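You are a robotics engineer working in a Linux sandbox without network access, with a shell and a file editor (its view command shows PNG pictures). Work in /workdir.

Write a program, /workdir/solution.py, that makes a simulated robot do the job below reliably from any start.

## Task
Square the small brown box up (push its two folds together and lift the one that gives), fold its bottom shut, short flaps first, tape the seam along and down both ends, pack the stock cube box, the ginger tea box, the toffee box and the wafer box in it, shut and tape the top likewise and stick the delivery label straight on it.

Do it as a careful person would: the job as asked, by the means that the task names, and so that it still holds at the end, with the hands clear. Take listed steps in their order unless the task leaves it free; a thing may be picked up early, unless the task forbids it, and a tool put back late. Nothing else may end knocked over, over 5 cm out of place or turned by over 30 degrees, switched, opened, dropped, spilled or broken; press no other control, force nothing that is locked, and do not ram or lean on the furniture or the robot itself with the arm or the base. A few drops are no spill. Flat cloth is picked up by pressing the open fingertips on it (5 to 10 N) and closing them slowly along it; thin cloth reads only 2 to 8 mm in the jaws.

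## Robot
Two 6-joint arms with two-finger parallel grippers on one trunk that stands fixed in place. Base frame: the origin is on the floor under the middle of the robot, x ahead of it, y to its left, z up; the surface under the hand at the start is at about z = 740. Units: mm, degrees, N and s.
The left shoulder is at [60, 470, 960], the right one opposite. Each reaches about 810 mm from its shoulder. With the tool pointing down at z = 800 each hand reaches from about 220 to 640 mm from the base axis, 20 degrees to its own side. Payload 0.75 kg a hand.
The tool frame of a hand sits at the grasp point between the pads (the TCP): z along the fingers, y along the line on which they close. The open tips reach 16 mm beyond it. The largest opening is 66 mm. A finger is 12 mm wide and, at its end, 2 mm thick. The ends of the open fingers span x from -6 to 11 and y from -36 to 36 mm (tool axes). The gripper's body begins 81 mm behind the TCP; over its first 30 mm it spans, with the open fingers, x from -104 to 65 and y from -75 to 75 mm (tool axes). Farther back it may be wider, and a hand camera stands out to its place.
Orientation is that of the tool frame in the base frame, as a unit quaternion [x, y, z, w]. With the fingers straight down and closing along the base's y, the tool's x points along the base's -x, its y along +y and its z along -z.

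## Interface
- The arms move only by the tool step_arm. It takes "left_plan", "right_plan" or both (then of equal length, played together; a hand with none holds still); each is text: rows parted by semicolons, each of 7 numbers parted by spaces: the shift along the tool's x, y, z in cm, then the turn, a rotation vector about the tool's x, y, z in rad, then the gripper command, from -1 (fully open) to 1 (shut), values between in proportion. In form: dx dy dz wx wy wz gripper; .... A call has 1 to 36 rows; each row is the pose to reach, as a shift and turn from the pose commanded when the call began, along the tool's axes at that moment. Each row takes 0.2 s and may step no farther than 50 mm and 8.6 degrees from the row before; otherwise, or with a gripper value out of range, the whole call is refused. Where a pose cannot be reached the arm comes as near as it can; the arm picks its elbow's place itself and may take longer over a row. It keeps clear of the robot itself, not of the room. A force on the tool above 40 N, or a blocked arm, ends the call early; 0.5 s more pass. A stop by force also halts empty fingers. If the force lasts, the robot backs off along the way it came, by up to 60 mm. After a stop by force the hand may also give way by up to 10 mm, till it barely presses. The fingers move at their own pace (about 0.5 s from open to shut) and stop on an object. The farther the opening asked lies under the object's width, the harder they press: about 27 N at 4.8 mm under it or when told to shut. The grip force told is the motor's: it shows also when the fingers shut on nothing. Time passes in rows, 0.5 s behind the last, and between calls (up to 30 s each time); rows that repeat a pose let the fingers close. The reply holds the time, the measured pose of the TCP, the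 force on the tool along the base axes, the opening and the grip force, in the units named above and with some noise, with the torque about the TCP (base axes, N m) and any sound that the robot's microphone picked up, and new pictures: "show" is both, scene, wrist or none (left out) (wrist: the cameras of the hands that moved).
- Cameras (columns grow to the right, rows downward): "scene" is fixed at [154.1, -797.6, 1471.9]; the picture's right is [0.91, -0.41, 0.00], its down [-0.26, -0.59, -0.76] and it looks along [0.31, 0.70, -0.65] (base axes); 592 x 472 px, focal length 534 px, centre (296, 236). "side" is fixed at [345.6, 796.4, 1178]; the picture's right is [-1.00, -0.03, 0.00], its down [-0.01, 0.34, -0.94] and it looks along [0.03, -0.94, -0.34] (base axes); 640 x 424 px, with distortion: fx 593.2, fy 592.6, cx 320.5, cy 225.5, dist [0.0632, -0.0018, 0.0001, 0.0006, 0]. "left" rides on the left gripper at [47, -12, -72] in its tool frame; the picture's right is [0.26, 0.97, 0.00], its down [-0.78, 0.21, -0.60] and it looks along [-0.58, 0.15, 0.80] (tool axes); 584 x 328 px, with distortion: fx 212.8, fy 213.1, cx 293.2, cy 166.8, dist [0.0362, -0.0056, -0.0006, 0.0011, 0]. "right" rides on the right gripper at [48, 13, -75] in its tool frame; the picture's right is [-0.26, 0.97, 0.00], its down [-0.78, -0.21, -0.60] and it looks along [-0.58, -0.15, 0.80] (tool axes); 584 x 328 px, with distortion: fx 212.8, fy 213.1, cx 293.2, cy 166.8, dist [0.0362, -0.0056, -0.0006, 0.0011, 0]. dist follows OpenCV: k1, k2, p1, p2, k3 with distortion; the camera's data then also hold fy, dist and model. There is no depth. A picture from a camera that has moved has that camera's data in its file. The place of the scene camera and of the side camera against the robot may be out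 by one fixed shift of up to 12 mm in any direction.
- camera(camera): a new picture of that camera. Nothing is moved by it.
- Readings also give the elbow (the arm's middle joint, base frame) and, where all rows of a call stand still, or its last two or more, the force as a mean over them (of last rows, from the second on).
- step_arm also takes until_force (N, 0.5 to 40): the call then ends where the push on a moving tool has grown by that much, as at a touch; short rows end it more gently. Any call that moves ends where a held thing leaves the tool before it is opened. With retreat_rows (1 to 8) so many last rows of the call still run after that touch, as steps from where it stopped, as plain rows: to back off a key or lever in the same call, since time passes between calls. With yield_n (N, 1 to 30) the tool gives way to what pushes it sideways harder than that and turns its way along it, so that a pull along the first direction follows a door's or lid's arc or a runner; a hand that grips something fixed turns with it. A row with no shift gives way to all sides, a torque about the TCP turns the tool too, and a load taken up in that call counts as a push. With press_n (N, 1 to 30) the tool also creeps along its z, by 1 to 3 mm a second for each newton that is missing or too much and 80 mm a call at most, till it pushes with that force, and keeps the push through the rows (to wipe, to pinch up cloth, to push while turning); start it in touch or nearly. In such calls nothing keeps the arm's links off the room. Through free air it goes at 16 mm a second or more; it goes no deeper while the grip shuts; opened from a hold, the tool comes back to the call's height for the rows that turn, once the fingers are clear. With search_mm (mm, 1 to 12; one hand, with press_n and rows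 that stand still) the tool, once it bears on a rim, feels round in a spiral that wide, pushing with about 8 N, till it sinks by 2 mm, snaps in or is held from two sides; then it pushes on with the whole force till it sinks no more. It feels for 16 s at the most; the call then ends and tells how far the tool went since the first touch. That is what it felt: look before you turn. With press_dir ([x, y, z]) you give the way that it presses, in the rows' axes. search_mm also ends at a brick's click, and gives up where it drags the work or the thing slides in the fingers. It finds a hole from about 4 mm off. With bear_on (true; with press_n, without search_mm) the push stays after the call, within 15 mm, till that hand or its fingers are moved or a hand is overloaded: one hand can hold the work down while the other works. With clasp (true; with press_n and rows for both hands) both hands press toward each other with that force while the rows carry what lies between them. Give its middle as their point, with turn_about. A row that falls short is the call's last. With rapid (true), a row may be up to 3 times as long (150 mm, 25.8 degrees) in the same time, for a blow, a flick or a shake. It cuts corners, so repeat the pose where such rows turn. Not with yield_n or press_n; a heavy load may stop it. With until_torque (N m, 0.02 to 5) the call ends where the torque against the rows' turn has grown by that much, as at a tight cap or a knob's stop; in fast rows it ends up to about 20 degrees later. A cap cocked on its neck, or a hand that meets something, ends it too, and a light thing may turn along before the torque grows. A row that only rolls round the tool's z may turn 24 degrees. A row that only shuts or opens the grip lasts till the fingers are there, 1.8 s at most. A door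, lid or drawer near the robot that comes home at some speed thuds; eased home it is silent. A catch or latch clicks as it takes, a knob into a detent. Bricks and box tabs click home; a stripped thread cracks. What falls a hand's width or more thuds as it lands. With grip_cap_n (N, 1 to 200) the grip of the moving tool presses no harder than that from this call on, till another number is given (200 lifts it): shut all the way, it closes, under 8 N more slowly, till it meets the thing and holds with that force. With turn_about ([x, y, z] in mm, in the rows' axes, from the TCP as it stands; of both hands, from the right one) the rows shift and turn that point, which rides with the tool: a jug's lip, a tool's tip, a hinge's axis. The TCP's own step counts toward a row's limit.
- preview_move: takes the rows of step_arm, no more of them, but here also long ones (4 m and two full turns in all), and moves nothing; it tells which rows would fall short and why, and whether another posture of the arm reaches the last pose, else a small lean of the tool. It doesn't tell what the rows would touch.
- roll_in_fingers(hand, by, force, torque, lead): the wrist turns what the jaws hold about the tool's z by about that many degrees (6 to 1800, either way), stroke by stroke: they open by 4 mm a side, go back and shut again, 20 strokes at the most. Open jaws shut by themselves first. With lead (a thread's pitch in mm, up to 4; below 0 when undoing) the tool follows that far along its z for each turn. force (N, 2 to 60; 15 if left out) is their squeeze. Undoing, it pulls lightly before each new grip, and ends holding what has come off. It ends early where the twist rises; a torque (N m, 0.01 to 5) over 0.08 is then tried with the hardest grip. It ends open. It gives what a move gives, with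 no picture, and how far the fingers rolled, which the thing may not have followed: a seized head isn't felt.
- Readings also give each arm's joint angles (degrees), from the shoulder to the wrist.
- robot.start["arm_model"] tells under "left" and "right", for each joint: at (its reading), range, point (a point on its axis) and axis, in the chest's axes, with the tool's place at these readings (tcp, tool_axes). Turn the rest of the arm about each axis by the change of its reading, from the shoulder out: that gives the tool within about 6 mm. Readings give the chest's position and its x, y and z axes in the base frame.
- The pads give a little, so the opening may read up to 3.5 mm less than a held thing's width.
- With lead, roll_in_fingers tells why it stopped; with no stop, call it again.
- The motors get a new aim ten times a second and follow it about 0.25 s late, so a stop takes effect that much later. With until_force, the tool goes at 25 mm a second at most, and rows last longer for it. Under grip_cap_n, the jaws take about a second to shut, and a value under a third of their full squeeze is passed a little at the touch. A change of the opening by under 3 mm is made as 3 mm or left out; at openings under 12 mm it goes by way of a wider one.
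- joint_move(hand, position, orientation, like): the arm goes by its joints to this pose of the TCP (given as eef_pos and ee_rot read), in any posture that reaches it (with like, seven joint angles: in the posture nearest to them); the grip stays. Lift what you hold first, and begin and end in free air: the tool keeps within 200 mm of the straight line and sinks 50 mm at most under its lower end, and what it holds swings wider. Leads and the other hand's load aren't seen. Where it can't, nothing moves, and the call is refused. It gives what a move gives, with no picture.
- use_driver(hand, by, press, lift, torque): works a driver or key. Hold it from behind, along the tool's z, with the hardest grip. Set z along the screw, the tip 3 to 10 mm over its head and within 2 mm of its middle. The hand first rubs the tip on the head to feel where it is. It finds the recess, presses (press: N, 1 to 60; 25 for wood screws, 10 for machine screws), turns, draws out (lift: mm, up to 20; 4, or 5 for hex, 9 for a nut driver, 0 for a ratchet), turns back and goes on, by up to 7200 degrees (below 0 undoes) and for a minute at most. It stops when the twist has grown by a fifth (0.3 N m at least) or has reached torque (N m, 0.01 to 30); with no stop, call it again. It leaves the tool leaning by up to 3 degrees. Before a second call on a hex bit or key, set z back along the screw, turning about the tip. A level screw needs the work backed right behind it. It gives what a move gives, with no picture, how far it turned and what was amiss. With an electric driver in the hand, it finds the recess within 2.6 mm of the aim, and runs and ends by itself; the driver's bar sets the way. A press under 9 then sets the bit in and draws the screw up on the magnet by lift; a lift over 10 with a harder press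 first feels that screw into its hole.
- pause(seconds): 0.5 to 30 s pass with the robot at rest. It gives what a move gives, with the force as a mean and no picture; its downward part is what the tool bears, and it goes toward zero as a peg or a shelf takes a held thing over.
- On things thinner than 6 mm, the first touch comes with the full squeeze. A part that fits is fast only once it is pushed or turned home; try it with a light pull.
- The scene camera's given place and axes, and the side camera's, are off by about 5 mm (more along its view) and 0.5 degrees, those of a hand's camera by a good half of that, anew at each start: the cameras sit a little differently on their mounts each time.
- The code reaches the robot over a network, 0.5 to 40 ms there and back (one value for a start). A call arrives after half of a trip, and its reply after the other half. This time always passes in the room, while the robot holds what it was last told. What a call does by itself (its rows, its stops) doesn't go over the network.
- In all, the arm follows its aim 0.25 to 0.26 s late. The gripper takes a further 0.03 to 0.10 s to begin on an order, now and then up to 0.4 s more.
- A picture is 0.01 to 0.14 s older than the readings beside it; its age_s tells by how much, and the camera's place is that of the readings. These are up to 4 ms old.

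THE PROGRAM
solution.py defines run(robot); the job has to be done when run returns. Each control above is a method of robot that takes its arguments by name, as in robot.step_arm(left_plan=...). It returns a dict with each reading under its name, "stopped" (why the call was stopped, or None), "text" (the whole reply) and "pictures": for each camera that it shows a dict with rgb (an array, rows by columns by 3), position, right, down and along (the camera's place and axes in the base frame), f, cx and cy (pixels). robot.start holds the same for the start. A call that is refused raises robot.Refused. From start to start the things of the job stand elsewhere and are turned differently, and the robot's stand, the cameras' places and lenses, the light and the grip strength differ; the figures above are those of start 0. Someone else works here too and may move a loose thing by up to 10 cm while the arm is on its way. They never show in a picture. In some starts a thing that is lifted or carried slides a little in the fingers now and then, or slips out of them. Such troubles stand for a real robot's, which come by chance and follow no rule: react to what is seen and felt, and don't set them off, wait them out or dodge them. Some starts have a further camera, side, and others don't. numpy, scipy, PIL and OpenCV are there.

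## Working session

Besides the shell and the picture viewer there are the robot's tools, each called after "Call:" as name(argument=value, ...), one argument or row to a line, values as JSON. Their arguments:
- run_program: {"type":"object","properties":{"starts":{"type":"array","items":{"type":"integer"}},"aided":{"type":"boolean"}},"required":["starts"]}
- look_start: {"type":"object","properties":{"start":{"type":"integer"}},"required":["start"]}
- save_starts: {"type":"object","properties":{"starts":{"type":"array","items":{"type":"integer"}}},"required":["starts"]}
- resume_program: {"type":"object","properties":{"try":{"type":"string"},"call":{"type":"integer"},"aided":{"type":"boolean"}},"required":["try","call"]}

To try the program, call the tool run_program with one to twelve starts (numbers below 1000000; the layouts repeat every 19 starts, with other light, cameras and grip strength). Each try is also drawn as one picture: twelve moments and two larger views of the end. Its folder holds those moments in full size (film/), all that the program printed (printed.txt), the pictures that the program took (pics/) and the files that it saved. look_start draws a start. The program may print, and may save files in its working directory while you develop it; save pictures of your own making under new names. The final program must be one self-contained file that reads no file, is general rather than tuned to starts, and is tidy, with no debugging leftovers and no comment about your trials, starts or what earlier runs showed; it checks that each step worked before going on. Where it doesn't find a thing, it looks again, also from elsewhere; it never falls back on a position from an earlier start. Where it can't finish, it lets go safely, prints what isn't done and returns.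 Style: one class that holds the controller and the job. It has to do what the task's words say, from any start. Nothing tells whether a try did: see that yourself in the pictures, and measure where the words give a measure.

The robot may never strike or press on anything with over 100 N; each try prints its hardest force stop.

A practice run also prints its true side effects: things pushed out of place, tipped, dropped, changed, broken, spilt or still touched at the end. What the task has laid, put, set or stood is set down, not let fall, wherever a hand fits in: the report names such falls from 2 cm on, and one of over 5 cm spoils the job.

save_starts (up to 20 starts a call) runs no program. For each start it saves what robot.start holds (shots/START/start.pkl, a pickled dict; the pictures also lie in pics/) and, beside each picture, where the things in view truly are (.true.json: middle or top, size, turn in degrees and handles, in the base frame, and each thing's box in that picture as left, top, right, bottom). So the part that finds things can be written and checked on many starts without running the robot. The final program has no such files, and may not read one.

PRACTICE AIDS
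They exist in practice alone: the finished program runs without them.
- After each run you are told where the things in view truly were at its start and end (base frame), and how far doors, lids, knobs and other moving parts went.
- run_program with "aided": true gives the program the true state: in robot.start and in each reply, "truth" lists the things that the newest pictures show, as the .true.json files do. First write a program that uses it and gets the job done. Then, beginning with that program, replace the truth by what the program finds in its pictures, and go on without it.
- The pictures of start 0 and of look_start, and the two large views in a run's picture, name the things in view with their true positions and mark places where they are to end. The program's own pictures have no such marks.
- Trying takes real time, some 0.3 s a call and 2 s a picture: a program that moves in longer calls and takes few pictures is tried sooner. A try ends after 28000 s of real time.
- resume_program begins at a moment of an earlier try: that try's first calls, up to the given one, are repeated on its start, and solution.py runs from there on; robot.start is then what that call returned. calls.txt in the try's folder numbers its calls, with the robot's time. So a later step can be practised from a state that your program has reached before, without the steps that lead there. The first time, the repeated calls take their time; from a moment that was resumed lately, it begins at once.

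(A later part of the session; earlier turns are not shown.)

```bash
cd /workdir && cat src/g_job.py
```

```text
    # -------------------------------------------------------------- making the box

    def box(self):
        return box_pose(self.stance, self.known[self.stance])

    def crease(self, flap):
        return hinge(flap, 0, self.known[self.stance][3])

    def squaring(self, x, ignore=()):
        """Both hands' ways for squaring a flat carton that lies at x, and their merit."""
        ignore = (*ignore, 'box', 'table')
        stops = [(abs(y) / 15 + abs(slant - 30) / 4, y, slant, side)
                 for y in (0, -30, 30) for slant in (30, 20, 12, 36) for side in (1, -1)]
        lifts = [(abs(y) / 10, y, side) for y in (0, -35, 35) for side in (1, -1)]
        stop, left = self.choose('left', partial(squaring_stop, x), stops, ignore, 0)
        lift, right = self.choose('right', partial(squaring_lift, x), lifts, ignore, OPEN)
        return {'left': stop, 'right': lift}, min(left, right)

    def standing(self, x, ignore=()):
        options = [(abs(along) / 5 + abs(abs(slant) - 20) / 8, along, slant, side)
                   for along in (0, -25, 25) for slant in (-30, -15, 0, 15, 22, 30, 37) for side in (1, -1)]
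        return self.choose('right', partial(standing_up, x, box_pose('inverted', self.bench - CREEP)), options, (*ignore, 'box'), 50)

    def turning(self, B, ignore=()):
        def script(hand, turn, roll):
            return turning_over(hand, B, box_pose('upright', self.filling), turn, None if hand == 'right' else roll)
        options = [(abs(roll - 100) / 8, turn, roll) for turn in (1, -1) for roll in (100, 75, 125, 150)]
        return self.choose_both(script, options, (0, OPEN), ignore)

    def choose_places(self):
        """Chooses where the box is shut and where it is filled, and gives the place for squaring it."""
        def roomy(x):
            return min(gap(footprint(x), fixed), gap(footprint(x - CREEP), fixed), 12) * 2

        def workable(x):
            room = min(gap(flat_solids(flat + share * (x - flat))[0], fixed) for share in (.5, 1))
            if room < min(12, gap(flat_solids(flat)[0], fixed) - 1):
                return -999
            merit = self.standing(squared(x), GOODS)[1]
            return merit if merit < 0 else min(merit, self.squaring(x, GOODS)[1]) + 6
        fixed, flat = self.obstacles(('box', 'stand', 'shoulders', *GOODS)), self.known['flat']
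        shifts = [(np.hypot(dx, dy) / 8, np.array([dx, dy, 0])) for dx in (0, -10, -20) for dy in (0, -10, -20, -30, -40)]
        (self.bench,), _ = self.best([(cost, BENCH + shift) for cost, shift in shifts], roomy)
        self.filling = FILLING
        places = [(8 + (dx + abs(dy)) / 40 + abs(turn) / 15, flat + [dx, dy, turn])
                  for dx in (0, 30, 60, 90) for dy in (0, -30, 30, 60) for turn in (0, np.clip(-90 - flat[2], -20, 20))]
        return self.best([(0, flat)] + places, workable)[0][0]

    def make_room(self):
        """Moves the goods that the box or the left hand would hit, and the carton if it lies badly."""
        def free(solid):
            return gap(solid, areas) > 10 and all((block_distance(c, solid) - r).min() > 8 for c, r in lanes)
        place = self.choose_places()
        astray = np.abs(place - self.known['flat']).max() > 1
        areas = [footprint(self.bench - CREEP, 10), footprint(self.filling, 45)] + (flat_solids(place) if astray else [])
        ways = [self.squaring(place)[0]['left'], self.turning(box_pose('inverted', self.bench), GOODS)['left']]
        paths = [self.rate('left', way, ('box', 'table', *GOODS), 0)[1] for way in ways]
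        lanes = [self.balls('left', path, 0) for path in paths if path is not None]
        for name in sorted(GOODS, key=lambda name: -self.known[name][1]):
            if not free(self.solids[name][0]):
                self.shift_goods(name, free)
        if astray:
            way, _ = self.choose('right', partial(dragging, self.known['flat'], place),
                                 [(0, turn) for turn in range(0, 360, 90)], ('box', 'table'), OPEN)
            self.reach('right', way, ('box', 'table'))
            self.move({'right': way[1:]}, mm=6, deg=2)
            self.note('flat', place)

    def square(self):
        self.see('right', 'flat')
        self.make_room()
        ways, _ = self.squaring(self.see('right', 'flat'))
        stop, lift = ways.values()
        self.together(ways, (0, OPEN), ('box', 'table'))
        self.confirm('right', 'flat')
        self.both(ways, 1, 1, 8)
        self.move({'right': lift[2]}, mm=3)
        self.move({'right': lift[3:7]}, mm=4)
        self.move({'right': lift[7:9]}, mm=8)
        self.move({'left': stop[2:5], 'right': lift[8:11]}, mm=6)
        self.move({'right': lift[11]}, mm=5)
        self.move({'left': stop[5:]}, mm=15)
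        self.move({'right': lift[12:]}, mm=8)
        self.note('tube', squared(self.known['flat']))
        if abs(self.see('right', 'tube')[3]) > 30:
            raise Trouble('the box has sprung back')

    def stand_up(self):
        """Stands the tube on its top flaps, so that its bottom is up."""
        way, _ = self.standing(self.known['tube'])
        self.opening['right'] = OPEN
        self.park('left')
        self.reach('right', way, ('box',))
        self.move({'right': way[1]}, mm=12)
        if not 1 < self.jaws('right', 0) < 6:
            self.jaws('right', OPEN)
            raise Trouble('the fingers missed the flap')
        self.move({'right': way[2:6]}, mm=12, deg=4)
        self.jaws('right', 50)
        self.move({'right': way[6]})
        self.note('inverted', np.r_[self.bench - CREEP, .7 * self.known['tube'][3], np.zeros(4)])
        self.see('right', 'inverted')

    def turn_over(self):
        self.see('right', 'inverted')
        ways = self.turning(self.box())
        self.together(ways, (0, OPEN))
        self.both(ways, 1, 1, 12)
        self.settle(*SIDE)
        for first, last, mm in ((2, 2, 4), (3, 16, 12), (17, 17, 5), (18, 19, 8)):
            self.both(ways, first, last, mm)
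        self.note('upright', np.r_[self.filling, np.zeros(5)])
        self.see('right', 'upright')

    def slide(self, place):
        """Both hands clasp the standing box and slide it to a place, unless it stands there."""
        x = self.known[self.stance]
        if np.linalg.norm(x[:2] - place[:2]) > 20 or abs(x[2] - place[2]) > 7:
            start, end = self.box(), box_pose(self.stance, place)
            z = 24 if self.stance == 'upright' else -35
            steps = ((start, 45), (start, 10), (start, -6), (end, -6), (end, 30))
            ways = self.choose_both(lambda hand, along: [clasping(hand, B, along, z, away) for B, away in steps],
                                    [(0, 0), (3, -30), (6, -55)], (OPEN, OPEN))
            self.together(ways, (OPEN, OPEN))
            self.both(ways, 1, 1, 12)
            self.settle(*SIDE)
            self.both(ways, 2, 2, 4)
            self.both(ways, 3, 4, 7)
            self.note(self.stance, np.r_[place, x[3:]])
            self.see('right', self.stance)

    def bend_long_flaps(self, script, rest):
        ways, x = {hand: script(hand, self.box()) for hand in SIDE}, self.known['upright'].copy()
        self.together(ways, (OPEN, OPEN))
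        self.both(ways, 1, 99, 7)
        x[[4 + LEFT, 4 + RIGHT]] = rest
        self.note('upright', x)
        self.see('right', 'upright')

    # -------------------------------------------------------------- packing

    def pack(self, name):
        def way_in(row, tilt, turn):
            end = packing(self.box(), half, column, row, tilt) @ pose(R=rot(UP, turn)) @ grip
            return [shifted(end, self.box()[:3, :3] @ [-x * column, -y * row, z]) for x, y, z in ((10, 25, 200), (2, 2, 35), (0, 0, 2))]
        if self.known['upright'][[4 + LEFT, 4 + RIGHT]].max() > -12:
            self.bend_long_flaps(spreading, -25)
        if self.grip_for('right', name, self.solids[name][0], PACKING_GRIPS)[1] < GOOD:
            self.shift_goods(name)
        grip = self.lift_goods('right', name, PACKING_GRIPS)
        half = goods_solids(name, self.known[name])[0][1]
        column = 1 if GOODS[name][1][2] > 35 else -1
        options = [(abs(tilt - 15) / 2 - row, row, tilt, turn) for row in (1, -1) if (column, row) not in self.packed
                   for tilt in (12, 15, 18, 21) for turn in (0, 180)]
        opening = min(2 * half[1] + 9, OPEN)
        (row, *rest), _ = self.best(options, lambda *o: self.rate('right', way_in(*o), ('table',), opening)[0])
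        self.put('right', way_in(row, *rest), opening)
        self.packed.append((column, row))
        self.see('right', 'upright')

    # -------------------------------------------------------------- shutting and taping

    def fold(self, flap, along):
        script = partial(folding, self.box(), self.crease(flap), along, flap in (NEAR, FAR))
        options = [(abs(slant) / 2, side, slant) for side in (1, -1) for slant in (0, 8, -8, 16, -16)]
        way, _ = self.choose('right', script, options, ('box',), 0)
        self.opening['right'] = 0
        self.reach('right', way, ('box',))
        self.move({'right': way[1]}, mm=15)
        self.move({'right': way[2:]}, mm=7)
        return way

    def note_flaps(self, angles):
        x = self.known[self.stance].copy()
        x[[4 + flap for flap in angles]] = list(angles.values())
        self.note(self.stance, x)

    def shut(self):
        """Folds the four upper flaps, the short ones first, and leaves the left hand holding them down."""
        self.park('left')
        for flap in (NEAR, FAR, NEAR, FAR):
            if self.known[self.stance][4 + flap] < 52:
                way = self.fold(flap, 0)
                self.move({'right': [way[-3], shifted(way[-3], 100 * UP)]})
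                self.note_flaps({flap: 68})
                self.see('right', self.stance)
        if self.known[self.stance][[4 + NEAR, 4 + FAR]].min() < 45:
            raise Trouble('the short flaps do not stay folded')
        self.slide(self.bench)
        fold, _ = self.choose('left', partial(folding_left, self.box(), self.crease(LEFT)),
                              [(0, 0, 0), (5, -10, 7), (10, -20, 14), (15, -30, 20)], ('box',), OPEN)
        hold = holding_short(self.box())
        self.together({'left': fold, 'right': hold}, (OPEN, OPEN))
        self.move({'right': hold[1]})
        self.move({'right': hold[2]}, mm=6)
        self.move({'left': fold[1]}, mm=15)
        self.move({'left': fold[2:6]}, mm=7)
        self.move({'right': [shifted(hold[2], 30 * UP), back(shifted(hold[2], 30 * UP), 100)]})
        self.move({'left': fold[6:9]}, mm=7)
        self.move({'left': fold[9:] + [shifted(fold[-1], [-30, 190, 30])]})
        self.note_flaps({NEAR: 85, FAR: 85, LEFT: 43})
        self.see('right', self.stance)
        way = self.fold(RIGHT, -55)
        self.note_flaps({RIGHT: 90})
        self.busy = {'right'}
        options = [((turn - 38) / 1.5, side, turn) for side in (1, -1) for turn in (38, 46, 54)]
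        hold, _ = self.choose('left', partial(holding_long, self.box(), self.crease(LEFT)), options, ('box',), OPEN)
        self.reach('left', hold, ('box',))
        self.move({'left': hold[1:]}, mm=7)
        self.move({'right': shifted(way[-1], [0, -60, 100])})
        self.busy = {'left'}
        self.note_flaps(dict.fromkeys(range(4), 90))
        if self.see('right', self.stance)[[4 + LEFT, 4 + RIGHT]].min() < 78:
            raise Trouble('the long flaps are not down')

    def gun_in_hand(self, grip):
        """How far from this grip a picture shows the gun to have slid between the jaws."""
        def slid(s):
            return pose([s[0], 0, s[1]], rot(EY, s[2]))

        def model(s):
            return gun_model(self.at('right') @ slid(s) @ inv(grip))
        views = [self.picture('right')]
        rough = self.search(views, model, [np.array([0, 0, a]) for a in range(-30, 31, 6)], [4, 4, 3])
        return slid(self.refine(views, model, rough, [4, 4, 4])[0])

    def tape(self):
        """Runs the gun up the far end, along the seam and down the near end, and cuts the tape there."""
        def roll(*steps, mm=6):
            self.move({'right': [taping(B, *step) @ grip for step in steps]}, mm=mm, deg=3)
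            return apply(inv(B) @ self.at('right') @ inv(grip), ROLLER)[2]
        B = self.box()
        self.see('right', 'tape gun')
        options = [(2 * (19 - slant) + abs(aside - 40) / 10, slant, aside) for slant in (19, 15, 11, 7) for aside in (0, 20, 40, 60)]
        self.take('right', 'tape gun', lambda *o: gun_picking(self.known['tape gun'], *o), options, 22, 44, 200)
        G = lying(self.known['tape gun'], GUN_HEIGHT)
        grip = inv(G) @ self.aim('right') @ pose((inv(self.aim('right')) @ self.at('right'))[:3, 3] * [1, 0, 1])
        seat = self.gun_in_hand(grip)
        self.load['right'] = np.r_[inv(grip)[:3, 3], 4.5]
        self.held['right'] = np.column_stack([apply(inv(grip), GUN_BALLS[:, :3]), GUN_BALLS[:, 3]])
        self.move({'right': self.holding['right'][1][3:]}, mm=8, deg=3)
        outline = ((160, 60, 85), (126, -5, 85), (126, 66, 85), (0, 62, 80), (-122, 62, 40), (-122, 0, 40), (-150, 0, 72))
        self.reach('right', [taping(B, *step) @ grip for step in outline], ('box',))
        grip = grip @ seat @ inv(self.gun_in_hand(grip))
        self.heard = ''
        roll((138, -8, 85), mm=12)
        roll((110, -8, 85), mm=5)
        low = 45 - roll((110, 45, 85))
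        roll((112, 62 + low, 85), (100, 59, 85), (45, 59, 85))
        if 'rip' not in self.heard:
            raise Trouble('the tape did not take')
        aside, _ = self.choose('left', partial(holding_aside, self.aim('left'), B), [(0, 0), (4, 8), (8, 16)], ('box',))
        self.move({'left': aside[1:]}, mm=10)
        roll((0, 59, 80), (-60, 59, 65), (-105, 59, 45), (-122, 59, 40), (-120, 47, 40), (-114, 37, 40), (-114, 8, 40))
        for slope in (48, 56, 64, 72):
            if 'snap' not in self.heard:
                roll((-114, 6, slope))
        self.move({'right': [shifted(self.aim('right'), B[:3, :3] @ d) for d in ([-36, 0, 0], [-46, 0, 40])]}, mm=10)
        self.move({'left': [aside[2], back(aside[2], 100)]})
        self.busy.clear()
        self.put_back('right')
        if 'snap' not in self.heard:
            raise Trouble('the tape was not cut')

    def seal(self):
        self.slide(self.bench)
        lowest = self.known[self.stance][[4 + LEFT, 4 + RIGHT]].min()
        if lowest < -8:
            self.bend_long_flaps(partial(raising, start=lowest), 5)
        self.shut()
        self.tape()

    # -------------------------------------------------------------- the label

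    def label(self):
        def ways(turn, side, aside):
            grip = label_grip(turn, side)
            return (peeling(lying(self.known['feeder'], FEEDER_HEIGHT), grip),
                    laying(self.box() @ pose([0, aside, TOP]), grip))
        self.see('right', 'upright')
        self.see('left', 'feeder')
        options = [(abs(turn + 15) / 5 + aside / 10, turn, side, aside)
                   for turn in (0, -15, -25, -35) for side in (1, -1) for aside in (0, 12, 25)]
        option, _ = self.best(options, lambda *o: min(self.rate('left', way, ('feeder', 'box'), 26)[0] for way in ways(*o)))
        peel, lay = ways(*option)
        self.opening['left'] = 26
        self.reach('left', peel, ('feeder',))
        self.settle('left')
        self.move({'left': peel[1]}, mm=6)
        self.jaws('left', 0)
        self.move({'left': peel[2:]}, mm=6)
        self.reach('left', lay, ('box',))
        self.move({'left': lay[1:3]}, mm=6, deg=3)
        self.busy = {'left'}
        place = self.box() @ pose([0, option[2], TOP])
        self.dab(place, [38])
        self.opening['left'] = 14
        self.move({'left': [lay[3], lay[3]]})
        self.move({'left': lay[4]}, mm=4)
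        self.move({'left': lay[5]})
        self.busy.clear()
        self.move({'right': shifted(self.aim('right'), 35 * UP)})
        self.dab(place, [14, -14, -42])
        self.move({'right': shifted(self.aim('right'), 60 * UP)})
        self.note('label', [*place[:2, 3], heading(place[:, 0])])
        self.see('right', 'label')

    def dab(self, place, spots):
        """Presses the label on at some spots along it, and stays on the last."""
        way, _ = self.choose('right', partial(dabbing, place, spots), [(0, 1), (0, -1)], ('box',), 36)
        self.opening['right'] = 36
        self.reach('right', way, ('box',))
        self.move({'right': way[1:]}, mm=6)

    # -------------------------------------------------------------- the whole job

    def let_go(self):
        """Draws both hands back from whatever they touch, and sets down what they hold."""
        self.busy.clear()
        for hand in SIDE:
            if hand in self.holding and self.reading[hand + '_width'] < 10:
                name = self.unload(hand)
                self.note(name, self.known[name])
            ways = [[self.aim(hand), shifted(back(self.at(hand), far), up * UP)] for far, up in ((50, 40), (0, 60), (50, 0))]
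            ways = [way for way in ways if self.follow(hand, self.wanted[hand], way[1:], [6]) is not None]
            if ways and self.clearance(hand, self.wanted[hand])[0] < 20:
                self.move({hand: ways[0][1]}, mm=10)
        for hand in list(self.holding):
            self.put_back(hand)
        for hand in SIDE:
            self.park(hand)

    def steps(self):
        return [('find the things', self.survey), ('square the box', self.square), ('stand it up', self.stand_up),
                ('shut and tape its bottom', self.seal), ('turn it over', self.turn_over),
                *[('pack the ' + name, partial(self.pack, name)) for name in GOODS],
                ('shut and tape the top', self.seal), ('stick the label on', self.label), ('clear the hands', self.let_go)]

    def attempt(self, what, step):
        try:
            step()
            return True
        except (Trouble, self.robot.Refused) as trouble:
            print('Could not %s: %s.' % (what, trouble))
            return False

    def work(self):
        steps = self.steps()
        for k, (what, step) in enumerate(steps):
            for _ in range(3):
                if self.attempt(what, step):
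                    break
                self.attempt('let go', self.let_go)
            else:
                print('Not done: %s.' % ', '.join(what for what, _ in steps[k:]))
                return
        print('The box is packed, taped and labelled.')
```

```bash
cd /workdir && cat src/b_see.py src/b_things.py src/b_ways.py
```

```text
# ------------------------------------------------------------------ pictures

# Colours as log(R / G) and log(B / G). Dark and white are greys, told apart by their brightness.
COLOURS = ['table', 'grey', 'card', 'tape', 'yellow', 'green', 'red', 'blue', 'dark', 'white', 'hidden']
SWATCHES = np.array([(0, -.15, .08), (1, 0, -.04), (1, .02, -.12), (2, .18, -.32), (2, .26, -.45), (3, .38, -.8),
                     (3, .38, -.6), (4, .17, -1), (4, .1, -.62), (5, -.45, -.6), (5, -.25, -.32), (6, .9, -.2),
                     (6, .45, -.1), (7, -.38, .38)], np.float32)


def chroma(rgb, blur=.8):
    logs = np.log(cv2.GaussianBlur(rgb, (0, 0), blur) + 12)
    return logs[..., ::2] - logs[..., 1:2]


def colour_cast(rgb):
    """A camera's cast, told by the card in one of its pictures."""
    away = chroma(rgb).reshape(-1, 2) - SWATCHES[3, 1:]
    return .7 * np.median(np.vstack([away[np.linalg.norm(away, axis=1) < .14], np.zeros((300, 2), np.float32)]), 0)


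def classify(rgb, cast):
    """The colour of each pixel, as its place in COLOURS."""
    hues = chroma(rgb) - cast
    distances = ((hues[:, :, None] - SWATCHES[:, 1:]) ** 2).sum(-1)
    colours = SWATCHES[distances.argmin(-1), 0].astype(np.uint8)
    light = cv2.GaussianBlur(rgb[..., 1], (0, 0), .8)
    table = np.median(np.append(light[(colours == 0) & (light > 70)], [130] * 500))
    colours[(colours < 2) & (light < .5 * table)] = COLOURS.index('dark')
    colours[(colours < 2) & (np.abs(hues - SWATCHES[1, 1:]).sum(-1) < .18) & (light > min(1.3 * table, 220))] = COLOURS.index('white')
    return colours


def evidence(view, look):
    """For each pixel 1, 0 or -1: it has a colour named in look before the slash, after it, or another."""
    if look not in view:
        own, doubtful = (np.isin(view['colours'], [COLOURS.index(name) for name in names.split()])
                         for names in (look + ' hidden').split('/'))
        own = cv2.morphologyEx(own.astype(np.uint8), cv2.MORPH_CLOSE, np.ones((11 if look.startswith('white') else 5,) * 2))
        if look != CARD:
            cv2.fillPoly(own, cv2.findContours(own, cv2.RETR_EXTERNAL, cv2.CHAIN_APPROX_SIMPLE)[0], 1)
        view[look] = np.where(own, 1, doubtful - 1).astype(np.float32)
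    return view[look]


def project(view, camera, points):
    seen = (points - camera[:3, 3]) @ camera[:3, :3]
    return seen[:, :2] / np.maximum(seen[:, 2:], 15) * view['focus'] + view['centre']


def rays(view, pixels):
    """Directions of pixels in the camera's frame."""
    return unit(np.concatenate([(pixels - view['centre']) / view['focus'], np.ones_like(pixels[..., :1])], -1))


def outline(view, pixels, groups):
    """The mask that convex shapes cover, and the corners round each. A group lists a shape's rows of pixels."""
    mask = np.zeros(view['colours'].shape, np.uint8)
    hulls = [group[cv2.convexHull(pixels[group].astype(np.float32), returnPoints=False)[:, 0]] for group in groups]
    for hull in hulls:
        cv2.fillConvexPoly(mask, np.rint(pixels[hull] * 8).astype(np.int32), 1, shift=3)
    return mask, hulls


def edges(view, look, pixels, groups, width):
    """Seeks the picture's edges across a model's outline.

    Gives A and b such that A @ pixels.ravel() - b are the distances to them, and the number of places sought.
    """
    mask, hulls = outline(view, pixels, groups)
    first, second = np.concatenate(hulls), np.concatenate([np.roll(hull, -1) for hull in hulls])
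    counts = (np.linalg.norm(pixels[second] - pixels[first], axis=1) / 5).astype(int)
    share = np.concatenate([(np.arange(n) + .75) / (n + .5) for n in counts])[:, None]
    first, second = np.repeat(first, counts), np.repeat(second, counts)
    points = pixels[first] * (1 - share) + pixels[second] * share
    normals = unit(pixels[second] - pixels[first]) @ [[0, -1], [1, 0]]

    def across(image, steps, order=0):
        return map_coordinates(image, (points[:, None] + steps[..., None] * normals[:, None]).T[::-1], order=order).T

    steps = np.arange(-width - 4., width + 5)
    profile = across(evidence(view, look), steps)
    sought = ~across(mask, np.array([2., 4.])).any(1) & (np.abs(profile[:, width + 2:width + 7]).min(1) > 0)
    step = np.lib.stride_tricks.sliding_window_view(profile, 8, 1) @ [1, 1, 1, 1, -1, -1, -1, -1]
    worth = np.where(step >= 6, np.cumsum(profile, 1)[:, 3:-4] - .5 * np.abs(steps[3:-4]), -999)
    found = steps[3:-4][worth.argmax(1)] + .5
    shades = np.stack([across(layer, found[:, None] + np.arange(-4., 5), 1) for layer in view['layers']], -1)
    slope = np.maximum((np.diff(shades, axis=1) * (shades[:, -2:-1] - shades[:, 1:2])).sum(-1), 1e-3) ** 3
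    found += slope @ np.arange(-3.5, 4) / slope.sum(1)
    good = ~across(mask, np.array([2., 4.])).any(1) & (step.max(1, initial=0) >= 6)
    A = np.zeros((len(points), *pixels.shape))
    A[np.arange(len(A)), first], A[np.arange(len(A)), second] = normals * (1 - share), normals * share
    return A[good].reshape(-1, pixels.size), ((points * normals).sum(1) + found)[good], (sought | good).sum()


def grown(mask, pixels):
    return cv2.dilate(mask.astype(np.uint8), cv2.getStructuringElement(cv2.MORPH_ELLIPSE, (2 * pixels + 1,) * 2)) > 0

# ------------------------------------------------------------------ the things
# A thing is known by a vector x that begins with its place on the table and its heading.
# Its model is a dict from looks (see evidence) to convex shapes, each given by its corners.

CARD = 'card tape/yellow green red blue'
GOODS = {'stock cube box': ('yellow', (75, 48, 30)), 'ginger tea box': ('green', (80, 52, 40)),
         'toffee box': ('red', (78, 50, 32)), 'wafer box': ('blue', (80, 54, 38))}
FACES = ([0, 1, 2], [0, 2, 1], [1, 2, 0])
GUN_HEIGHT, FEEDER_HEIGHT = 769, 815.3
ROLLER = np.array([141, -49, 0.])
GUN_BALLS = np.array([(35, 11, 0, 58), (95, -25, 0, 36), (135, -42, 0, 32), (-70, -18, -5, 24), (-105, -18, -5, 24),
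                      (-138, -18, -5, 24)], float)


def flat_model(x):
    """The flat carton about its middle: x from its left fold to its right one, y toward its top flaps."""
    sheets = [(-184, 7, -35, 12, 124), (-33, 12.5, 183, 12.5, 128), (-184, 1, 34, 1, 128), (36, 1, 184, 4, 124)]
    shapes = [apply(lying(x), [(u, s * half, z) for u, z in ((left, low), (right, high)) for s in (1, -1)])
              for left, low, right, high, half in sheets]
    return {CARD: shapes + [corners(block(lying(x), [-183, -123, 4], [183, 123, 7]))]}


def flat_solids(x):
    return [block(lying(x), [-185, -128, 0], [185, 128, 13])]


def goods_solids(name, x):
    """One of the goods; x[3] tells on which face it lies."""
    half = np.array(GOODS[name][1])[FACES[round(x[3])]] / 2
    return [(lying(x, TABLE + half[2]), half)]


def goods_look(name):
    others = [colour for colour, _ in GOODS.values() if colour != GOODS[name][0]]
    return GOODS[name][0] + '/white ' + ' '.join(others)


def gun_model(G):
    """The tape gun: x from its handle to its roller, z along the axis of the roll."""
    def disc(radius, low, high):
        return apply(G, [(36 + radius * cos(a), 9.5 + radius * sin(a), z) for a in range(0, 360, 15) for z in (low, high)])
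    handle = [(x, -18 + s * y, t * z) for x in (-152.5, -23) for y, z in ((11, 11), (7, 16))
              for s in (1, -1) for t in (1, -1)]
    return {'tape red/card white': [disc(54.3, -24, 24)], 'red/white': [disc(37, 25, 26), apply(G, handle)]}


def gun_solids(x):
    G = lying(x, GUN_HEIGHT)
    roll = [block(G @ pose([36, 10, 0], rot(UP, a)), [-50, -27, -29], [50, 27, 29]) for a in (0, 60, 120)]
    return roll + [block(G, [-154, -30, -29], [-20, -6, 16]), block(G, [80, -62, -29], [154, 10, 27])]


def label_solid(L):
    return block(L, [-57, -38, 0], [57, 38, 0])


def feeder_solids(x):
    return [block(lying(x, FEEDER_HEIGHT), [-33, -60, -75], [85, 60, -1]), label_solid(lying(x, FEEDER_HEIGHT))]


def leaflet_solids(x, depth=150):
    return [block(lying(x) @ pose(R=rot(EY, 25)), [0, -212, 0], [depth, 212, 300])]


def thing(solids, look, height, distance, slant, model=None, extras=()):
    """How to see a thing: at what height to aim, from how far, how slanted, and the spread of its further numbers."""
    return dict(solids=solids, look=look, height=height, distance=distance, slant=slant, spread=[40, 40, 20, *extras],
                model=model or (lambda x: {look: [corners(solid) for solid in solids(x)]}))


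THINGS = {
    'flat': thing(flat_solids, CARD, 750, (330, 450), (0, 35), flat_model),
    'tube': thing(partial(box_solids, 'tube'), CARD, 820, (340, 480), (25, 55), extras=[20, 2, 2, 2, 2]),
    'inverted': thing(partial(box_solids, 'inverted'), CARD, 870, (380, 480), (45, 65), extras=[4, 15, 15, 15, 15]),
    'upright': thing(partial(box_solids, 'upright'), CARD, 820, (340, 460), (40, 60), extras=[1, 15, 15, 15, 15]),
    'tape gun': thing(gun_solids, 'tape/', 780, (200, 290), (0, 30), lambda x: gun_model(lying(x, GUN_HEIGHT))),
    'feeder': thing(feeder_solids, 'white/', FEEDER_HEIGHT, (180, 280), (0, 40),
                    lambda x: {'white/': [corners(feeder_solids(x)[1])]}),
    'label': thing(lambda x: [label_solid(lying(x, BOX_HEIGHT['upright'] + TOP + 1))], 'white/', 846, (190, 290), (0, 45)),
    'leaflet': thing(leaflet_solids, 'white/', 800, (400, 500), (20, 60),
                     lambda x: {'white/card tape grey': [corners(leaflet_solids(x, 0)[0])]}),
    **{name: thing(partial(goods_solids, name), goods_look(name), 765, (190, 290), (0, 30), extras=[.01])
       for name in GOODS}}
STANCES = ('flat', 'tube', 'inverted', 'upright')

# ------------------------------------------------------------------ how the hands do each thing

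def descent(T):
    return [shifted(T, 110 * UP), shifted(T, 42 * UP), T]


def goods_grip(half, pitch, roll, side):
    """A grip across one of the goods, in its frame. If it is rolled, the lower fingertip nudges it first."""
    R = rot(EX, roll) @ axes(lean(side * EX, pitch), x=side * EX)
    return tip([0, 8 * sin(roll), max(half[2] - 18, 33 * abs(sin(roll)) + 2 - half[2])], R)


def goods_picking(solid, *grip):
    T = solid[0] @ goods_grip(solid[1], *grip)
    above = shifted(back(T, 80), 30 * UP)
    return [above, back(T, 42), T, shifted(T, 25 * UP), above]


def gun_picking(x, slant, aside):
    """The gun is gripped, then raised while its roller rests: lifted level, it would tip between the jaws."""
    G, grip = lying(x, GUN_HEIGHT), tip([slant / 2 - 42.5, -18, -18], axes(lean(EX, slant), y=-EY))
    way = [G @ pose([-a * cos(aside), 0, 0]) @ about([148, -57, -29], rot(UP, -aside) @ EY, a) @ grip for a in (12, 25, 38, 50)]
    return descent(G @ grip) + way + [shifted(way[-1], 45 * UP)]


def dragging(start, end, turn):
    """The open right hand presses on the flat carton and draws it over the table."""
    return [lying(x) @ tip([15, 0, z], rot(UP, turn) @ DOWN) for x, z in ((start, 55), (start, 3), (end, 3), (end, 55))]


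def squaring_stop(x, y, slant, side):
    """The shut left hand at the flat carton's left fold: above, down on the table, following the rising wall, off."""
    F = lying(x) @ pose([-185, 0, 0])
    steps = [(-14, 55, slant), (-12, -2, slant), (-5, 8, slant), (26, 14, 36), (45, 27, 43), (14, 32, 43), (-75, 125, 43)]
    return [F @ tip([u, y, z], axes(lean(EX, a), x=side * EY)) for u, z, a in steps]


def squaring_lift(x, y, side):
    """The open right hand: one pad pushes the right fold and lifts it, then both tips bend the tube past square."""
    def arc(angle, pivot, radius, height=0.0):
        return pivot + radius * cos(angle), height + (radius - height) * sin(angle)
    steps = [(383, 70), (383, 3), (356, 3.5), *[arc(a, 207, 150, 3.5) for a in (6, 12, 20, 30)],
             arc(45, 211, 150, 3.5), arc(60, 211, 150, 3.5), arc(75, 242, 148), arc(90, 268, 146), arc(90, 270, 142),
             arc(105, 272, 139), arc(120, 274, 140), arc(135, 276, 142),
             *[arc(a, 275, 152) for a in (125, 113, 101, 90)], (300, 160), (320, 215)]
    F = lying(x) @ pose([-191, 0, 0])
    return [F @ tip([u, y, z], axes(lean(-EX, 6), y=side * EX), 33 * side) for u, z in steps]


def squared(x):
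    """The tube that squaring makes of a flat carton."""
    return np.r_[apply(lying(x), [4, 0, 0])[:2], x[2] + 90, 13, np.zeros(4)]


def standing_up(x, B, along, slant, side):
    """A pinch on the upper one of the tube's bottom flaps, and the way that stands the tube at B by it."""
    L, flap = box_pose('tube', x), hinge(RIGHT, 0, x[3]) @ pose([0, along, 30])
    lifting, hanging = (flap @ pose(R=rot(EY, a)) @ tip([0, 0, 0], axes(lean(-EY, slant), y=side * EX)) for a in (-18, 0))
    way = [(L, 880, 0), (between(L, B, .4), 935, .5), (B, 925, 1), (B, B[2, 3], 1)]
    way = [pose([*T[:2, 3], z], T[:3, :3]) @ between(lifting, hanging, share) for T, z, share in way]
    return [back(L @ lifting, 65), L @ lifting, *way, back(way[-1], 80)]


def folding(B, crease, along, short, side, slant):
    """The shut hand folds a flap by bearing on its edge with the fingers' flank; a short one far past level."""
    steps = [(a, 36, sink, 77) for a, sink in ((0, -40), (0, -4), (3, 8), (15, 8), (30, 6), (45, 5), (60, 4))]
    steps += [(76, 18, 3, 76)] + ([(92, 5, 2, 72), (112, 5, 2, 68), (130, 5, 2, 66)] if short else [(91, -15, 8, 74)])
    poses = []
    for angle, tilt, sink, radius in steps:
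        point = rot(EY, angle) @ [0, along, radius] - rot(EY, max(angle, tilt + 23)) @ [4.5, 0, 22] - sink * UP
        poses.append(B @ crease @ tip(point, rot(EY, tilt) @ axes(lean(EY, slant), y=side * EX)))
    return poses


def folding_left(B, crease, along, turn):
    """The open left hand, nearly level, folds the left flap by its edge and draws back."""
    steps = [(0, 12, -35), (0, 12, -4), (3, 12, 9), (15, 13, 9), (30, 16, 7), (45, 19, 6), (60, 23, 5), (76, 27, 4),
             (92, 31, 4), (76, 27, 4), (60, 23, 5), (50, 20, -20), (25, 30, -55)]
    return [B @ crease @ pose(rot(EY, a) @ [0, along, 76] - sink * UP, rot(UP, turn) @ axes(lean(EX, 90 - pitch), x=UP))
            @ pose([13.5, 0, 6]) for a, pitch, sink in steps]


def holding_short(B):
    """The open right hand holds both short flaps down: a tip on the far one, a flank on the near one."""
    return [B @ tip([x, -36, z], axes(lean(EX, 25), x=EY), 33) for x, z in ((52, 170), (52, 80), (48, 43))]


def holding_long(B, crease, side, turn):
    """The open left hand closes the left flap and ends with a fingertip on each long flap."""
    R = rot(UP, turn) @ axes(lean(-EY, 48), y=side * EX)
    return [B @ tip(apply(crease, rot(EY, a) @ [-3, 5, 56]) + z * UP, R, 33 * side)
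            for a, z in ((36, 45), (36, 2), (60, -2), (75, -5), (90, -22))]


def holding_aside(start, B, turn):
    """The left hand leaves the seam to the gun and holds the box beside it."""
    R = rot(UP, turn) @ axes(lean(-EY, 55), y=np.sign(start[:3, 1] @ B[:3, 0]) * EX)
    return [start, shifted(start, 50 * UP)] + [B @ tip([40 - turn, 56, TOP + z], R) for z in (25, -22)]


def taping(B, x, z, slope):
    """The gun's pose with its roller at x, z on the seam and its length sloping by so many degrees."""
    R = axes(-EY, x=EX * cos(slope) - UP * sin(slope))
    return B @ pose([x, 1, z] - R @ ROLLER, R)


def clasping(hand, B, x, z, away):
    """An open hand against a long wall, its large camera up."""
    return B @ tip([x, SIDE[hand] * (78.5 + away), z], axes(lean(-SIDE[hand] * EY, 81), x=-UP))


def turning_over(hand, B, E, turn, roll):
    """One hand's part in turning the box over from B to E. It holds with spread fingers, or shut as a pivot."""
    def at(F, angle, away):
        point, inward = [0, SIDE[hand] * (78.5 + away), -22], -SIDE[hand] * EY
        R = axes(lean(inward, 90 - 9 * cos(angle)), x=UP) if roll is None else \
            rot(EY, -turn * angle) @ axes(lean(inward, 82), x=rot(EY, turn * (angle - roll)) @ -UP)
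        return F @ pose(R=rot(EY, turn * angle)) @ tip(point, R)
    high = [pose([*between(B, E, .5)[:2, 3], 942], between(B, E, k / 12)[:3, :3]) for k in range(13)]
    return [at(B, 0, away) for away in (40, 8, -6.5)] + [at(F, 15 * k, -6.5) for k, F in enumerate(high)] \
        + [at(shifted(E, z * UP), 180, away) for z, away in ((20, -6.5), (0, -6.5), (0, 12), (25, 45))]


def spreading(hand, B):
    """An open hand hooks over a long flap and bends it outward."""
    inward = -SIDE[hand] * EY
    return [B @ tip(apply(hinge(2 - SIDE[hand], a), [0, 0, 77]) + 14 * lean(inward, 68) + 6 * lean(inward, 158) + z * UP,
                    axes(lean(inward, 50), x=-UP))
            for a, z in ((0, 40), (0, 4), (-3, -6), (-20, -6), (-40, -4), (-58, -3), (-35, 5), (-20, 50))]


def raising(hand, B, start):
    """An open hand pushes a long flap that leans outward by start a little past upright."""
    return [B @ tip(apply(hinge(2 - SIDE[hand], a), [-away, 0, 55]), axes(lean(-SIDE[hand] * EY, 70), x=-UP))
            for a, away in ((start - 5, 30), (start, 4), (0, 4), (22, 4), (-5, 35))]


def packing(B, half, column, row, tilt):
    """The pose of one of the goods as it touches the box's floor, tipped on its inner edge."""
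    edge = pose([44.5 * column, row * (68 - 2 * half[1]), -45], rot(EX, row * tilt))
    return B @ edge @ pose([0, row * half[1], half[2]])


def label_grip(turn, side):
    """The pinch on the label's free end, in the label's frame."""
    return tip([-43, 0, 0], rot(UP, turn) @ axes(lean(EX, 72), y=side * UP))


def peeling(L, grip):
    return [L @ shifted(grip, d) for d in ([-45, 0, 2], [0, 0, 0], [-15, 0, 12], [-50, 0, 30], [-110, 0, 70], [-110, 0, 120])]


def laying(L, grip):
    """The drooping label is drawn backward onto its place; then the open fingers rise and leave it."""
    def at(x, z, pitch):
        return L @ pose([x, 0, z]) @ about([-43, 0, 0], EY, pitch) @ grip
    return [at(16, 95, 12), at(10, 45, 16), at(0, 9, 24), at(0, 13, 24), back(at(0, 13, 24), 22),
            shifted(back(at(0, 13, 24), 100), 100 * EY)]


def dabbing(L, spots, side):
    return [L @ tip([x, 0, z], axes(lean(-EX, 15), y=side * EY)) for x in spots for z in (28, -6, 28)][:-1]
```

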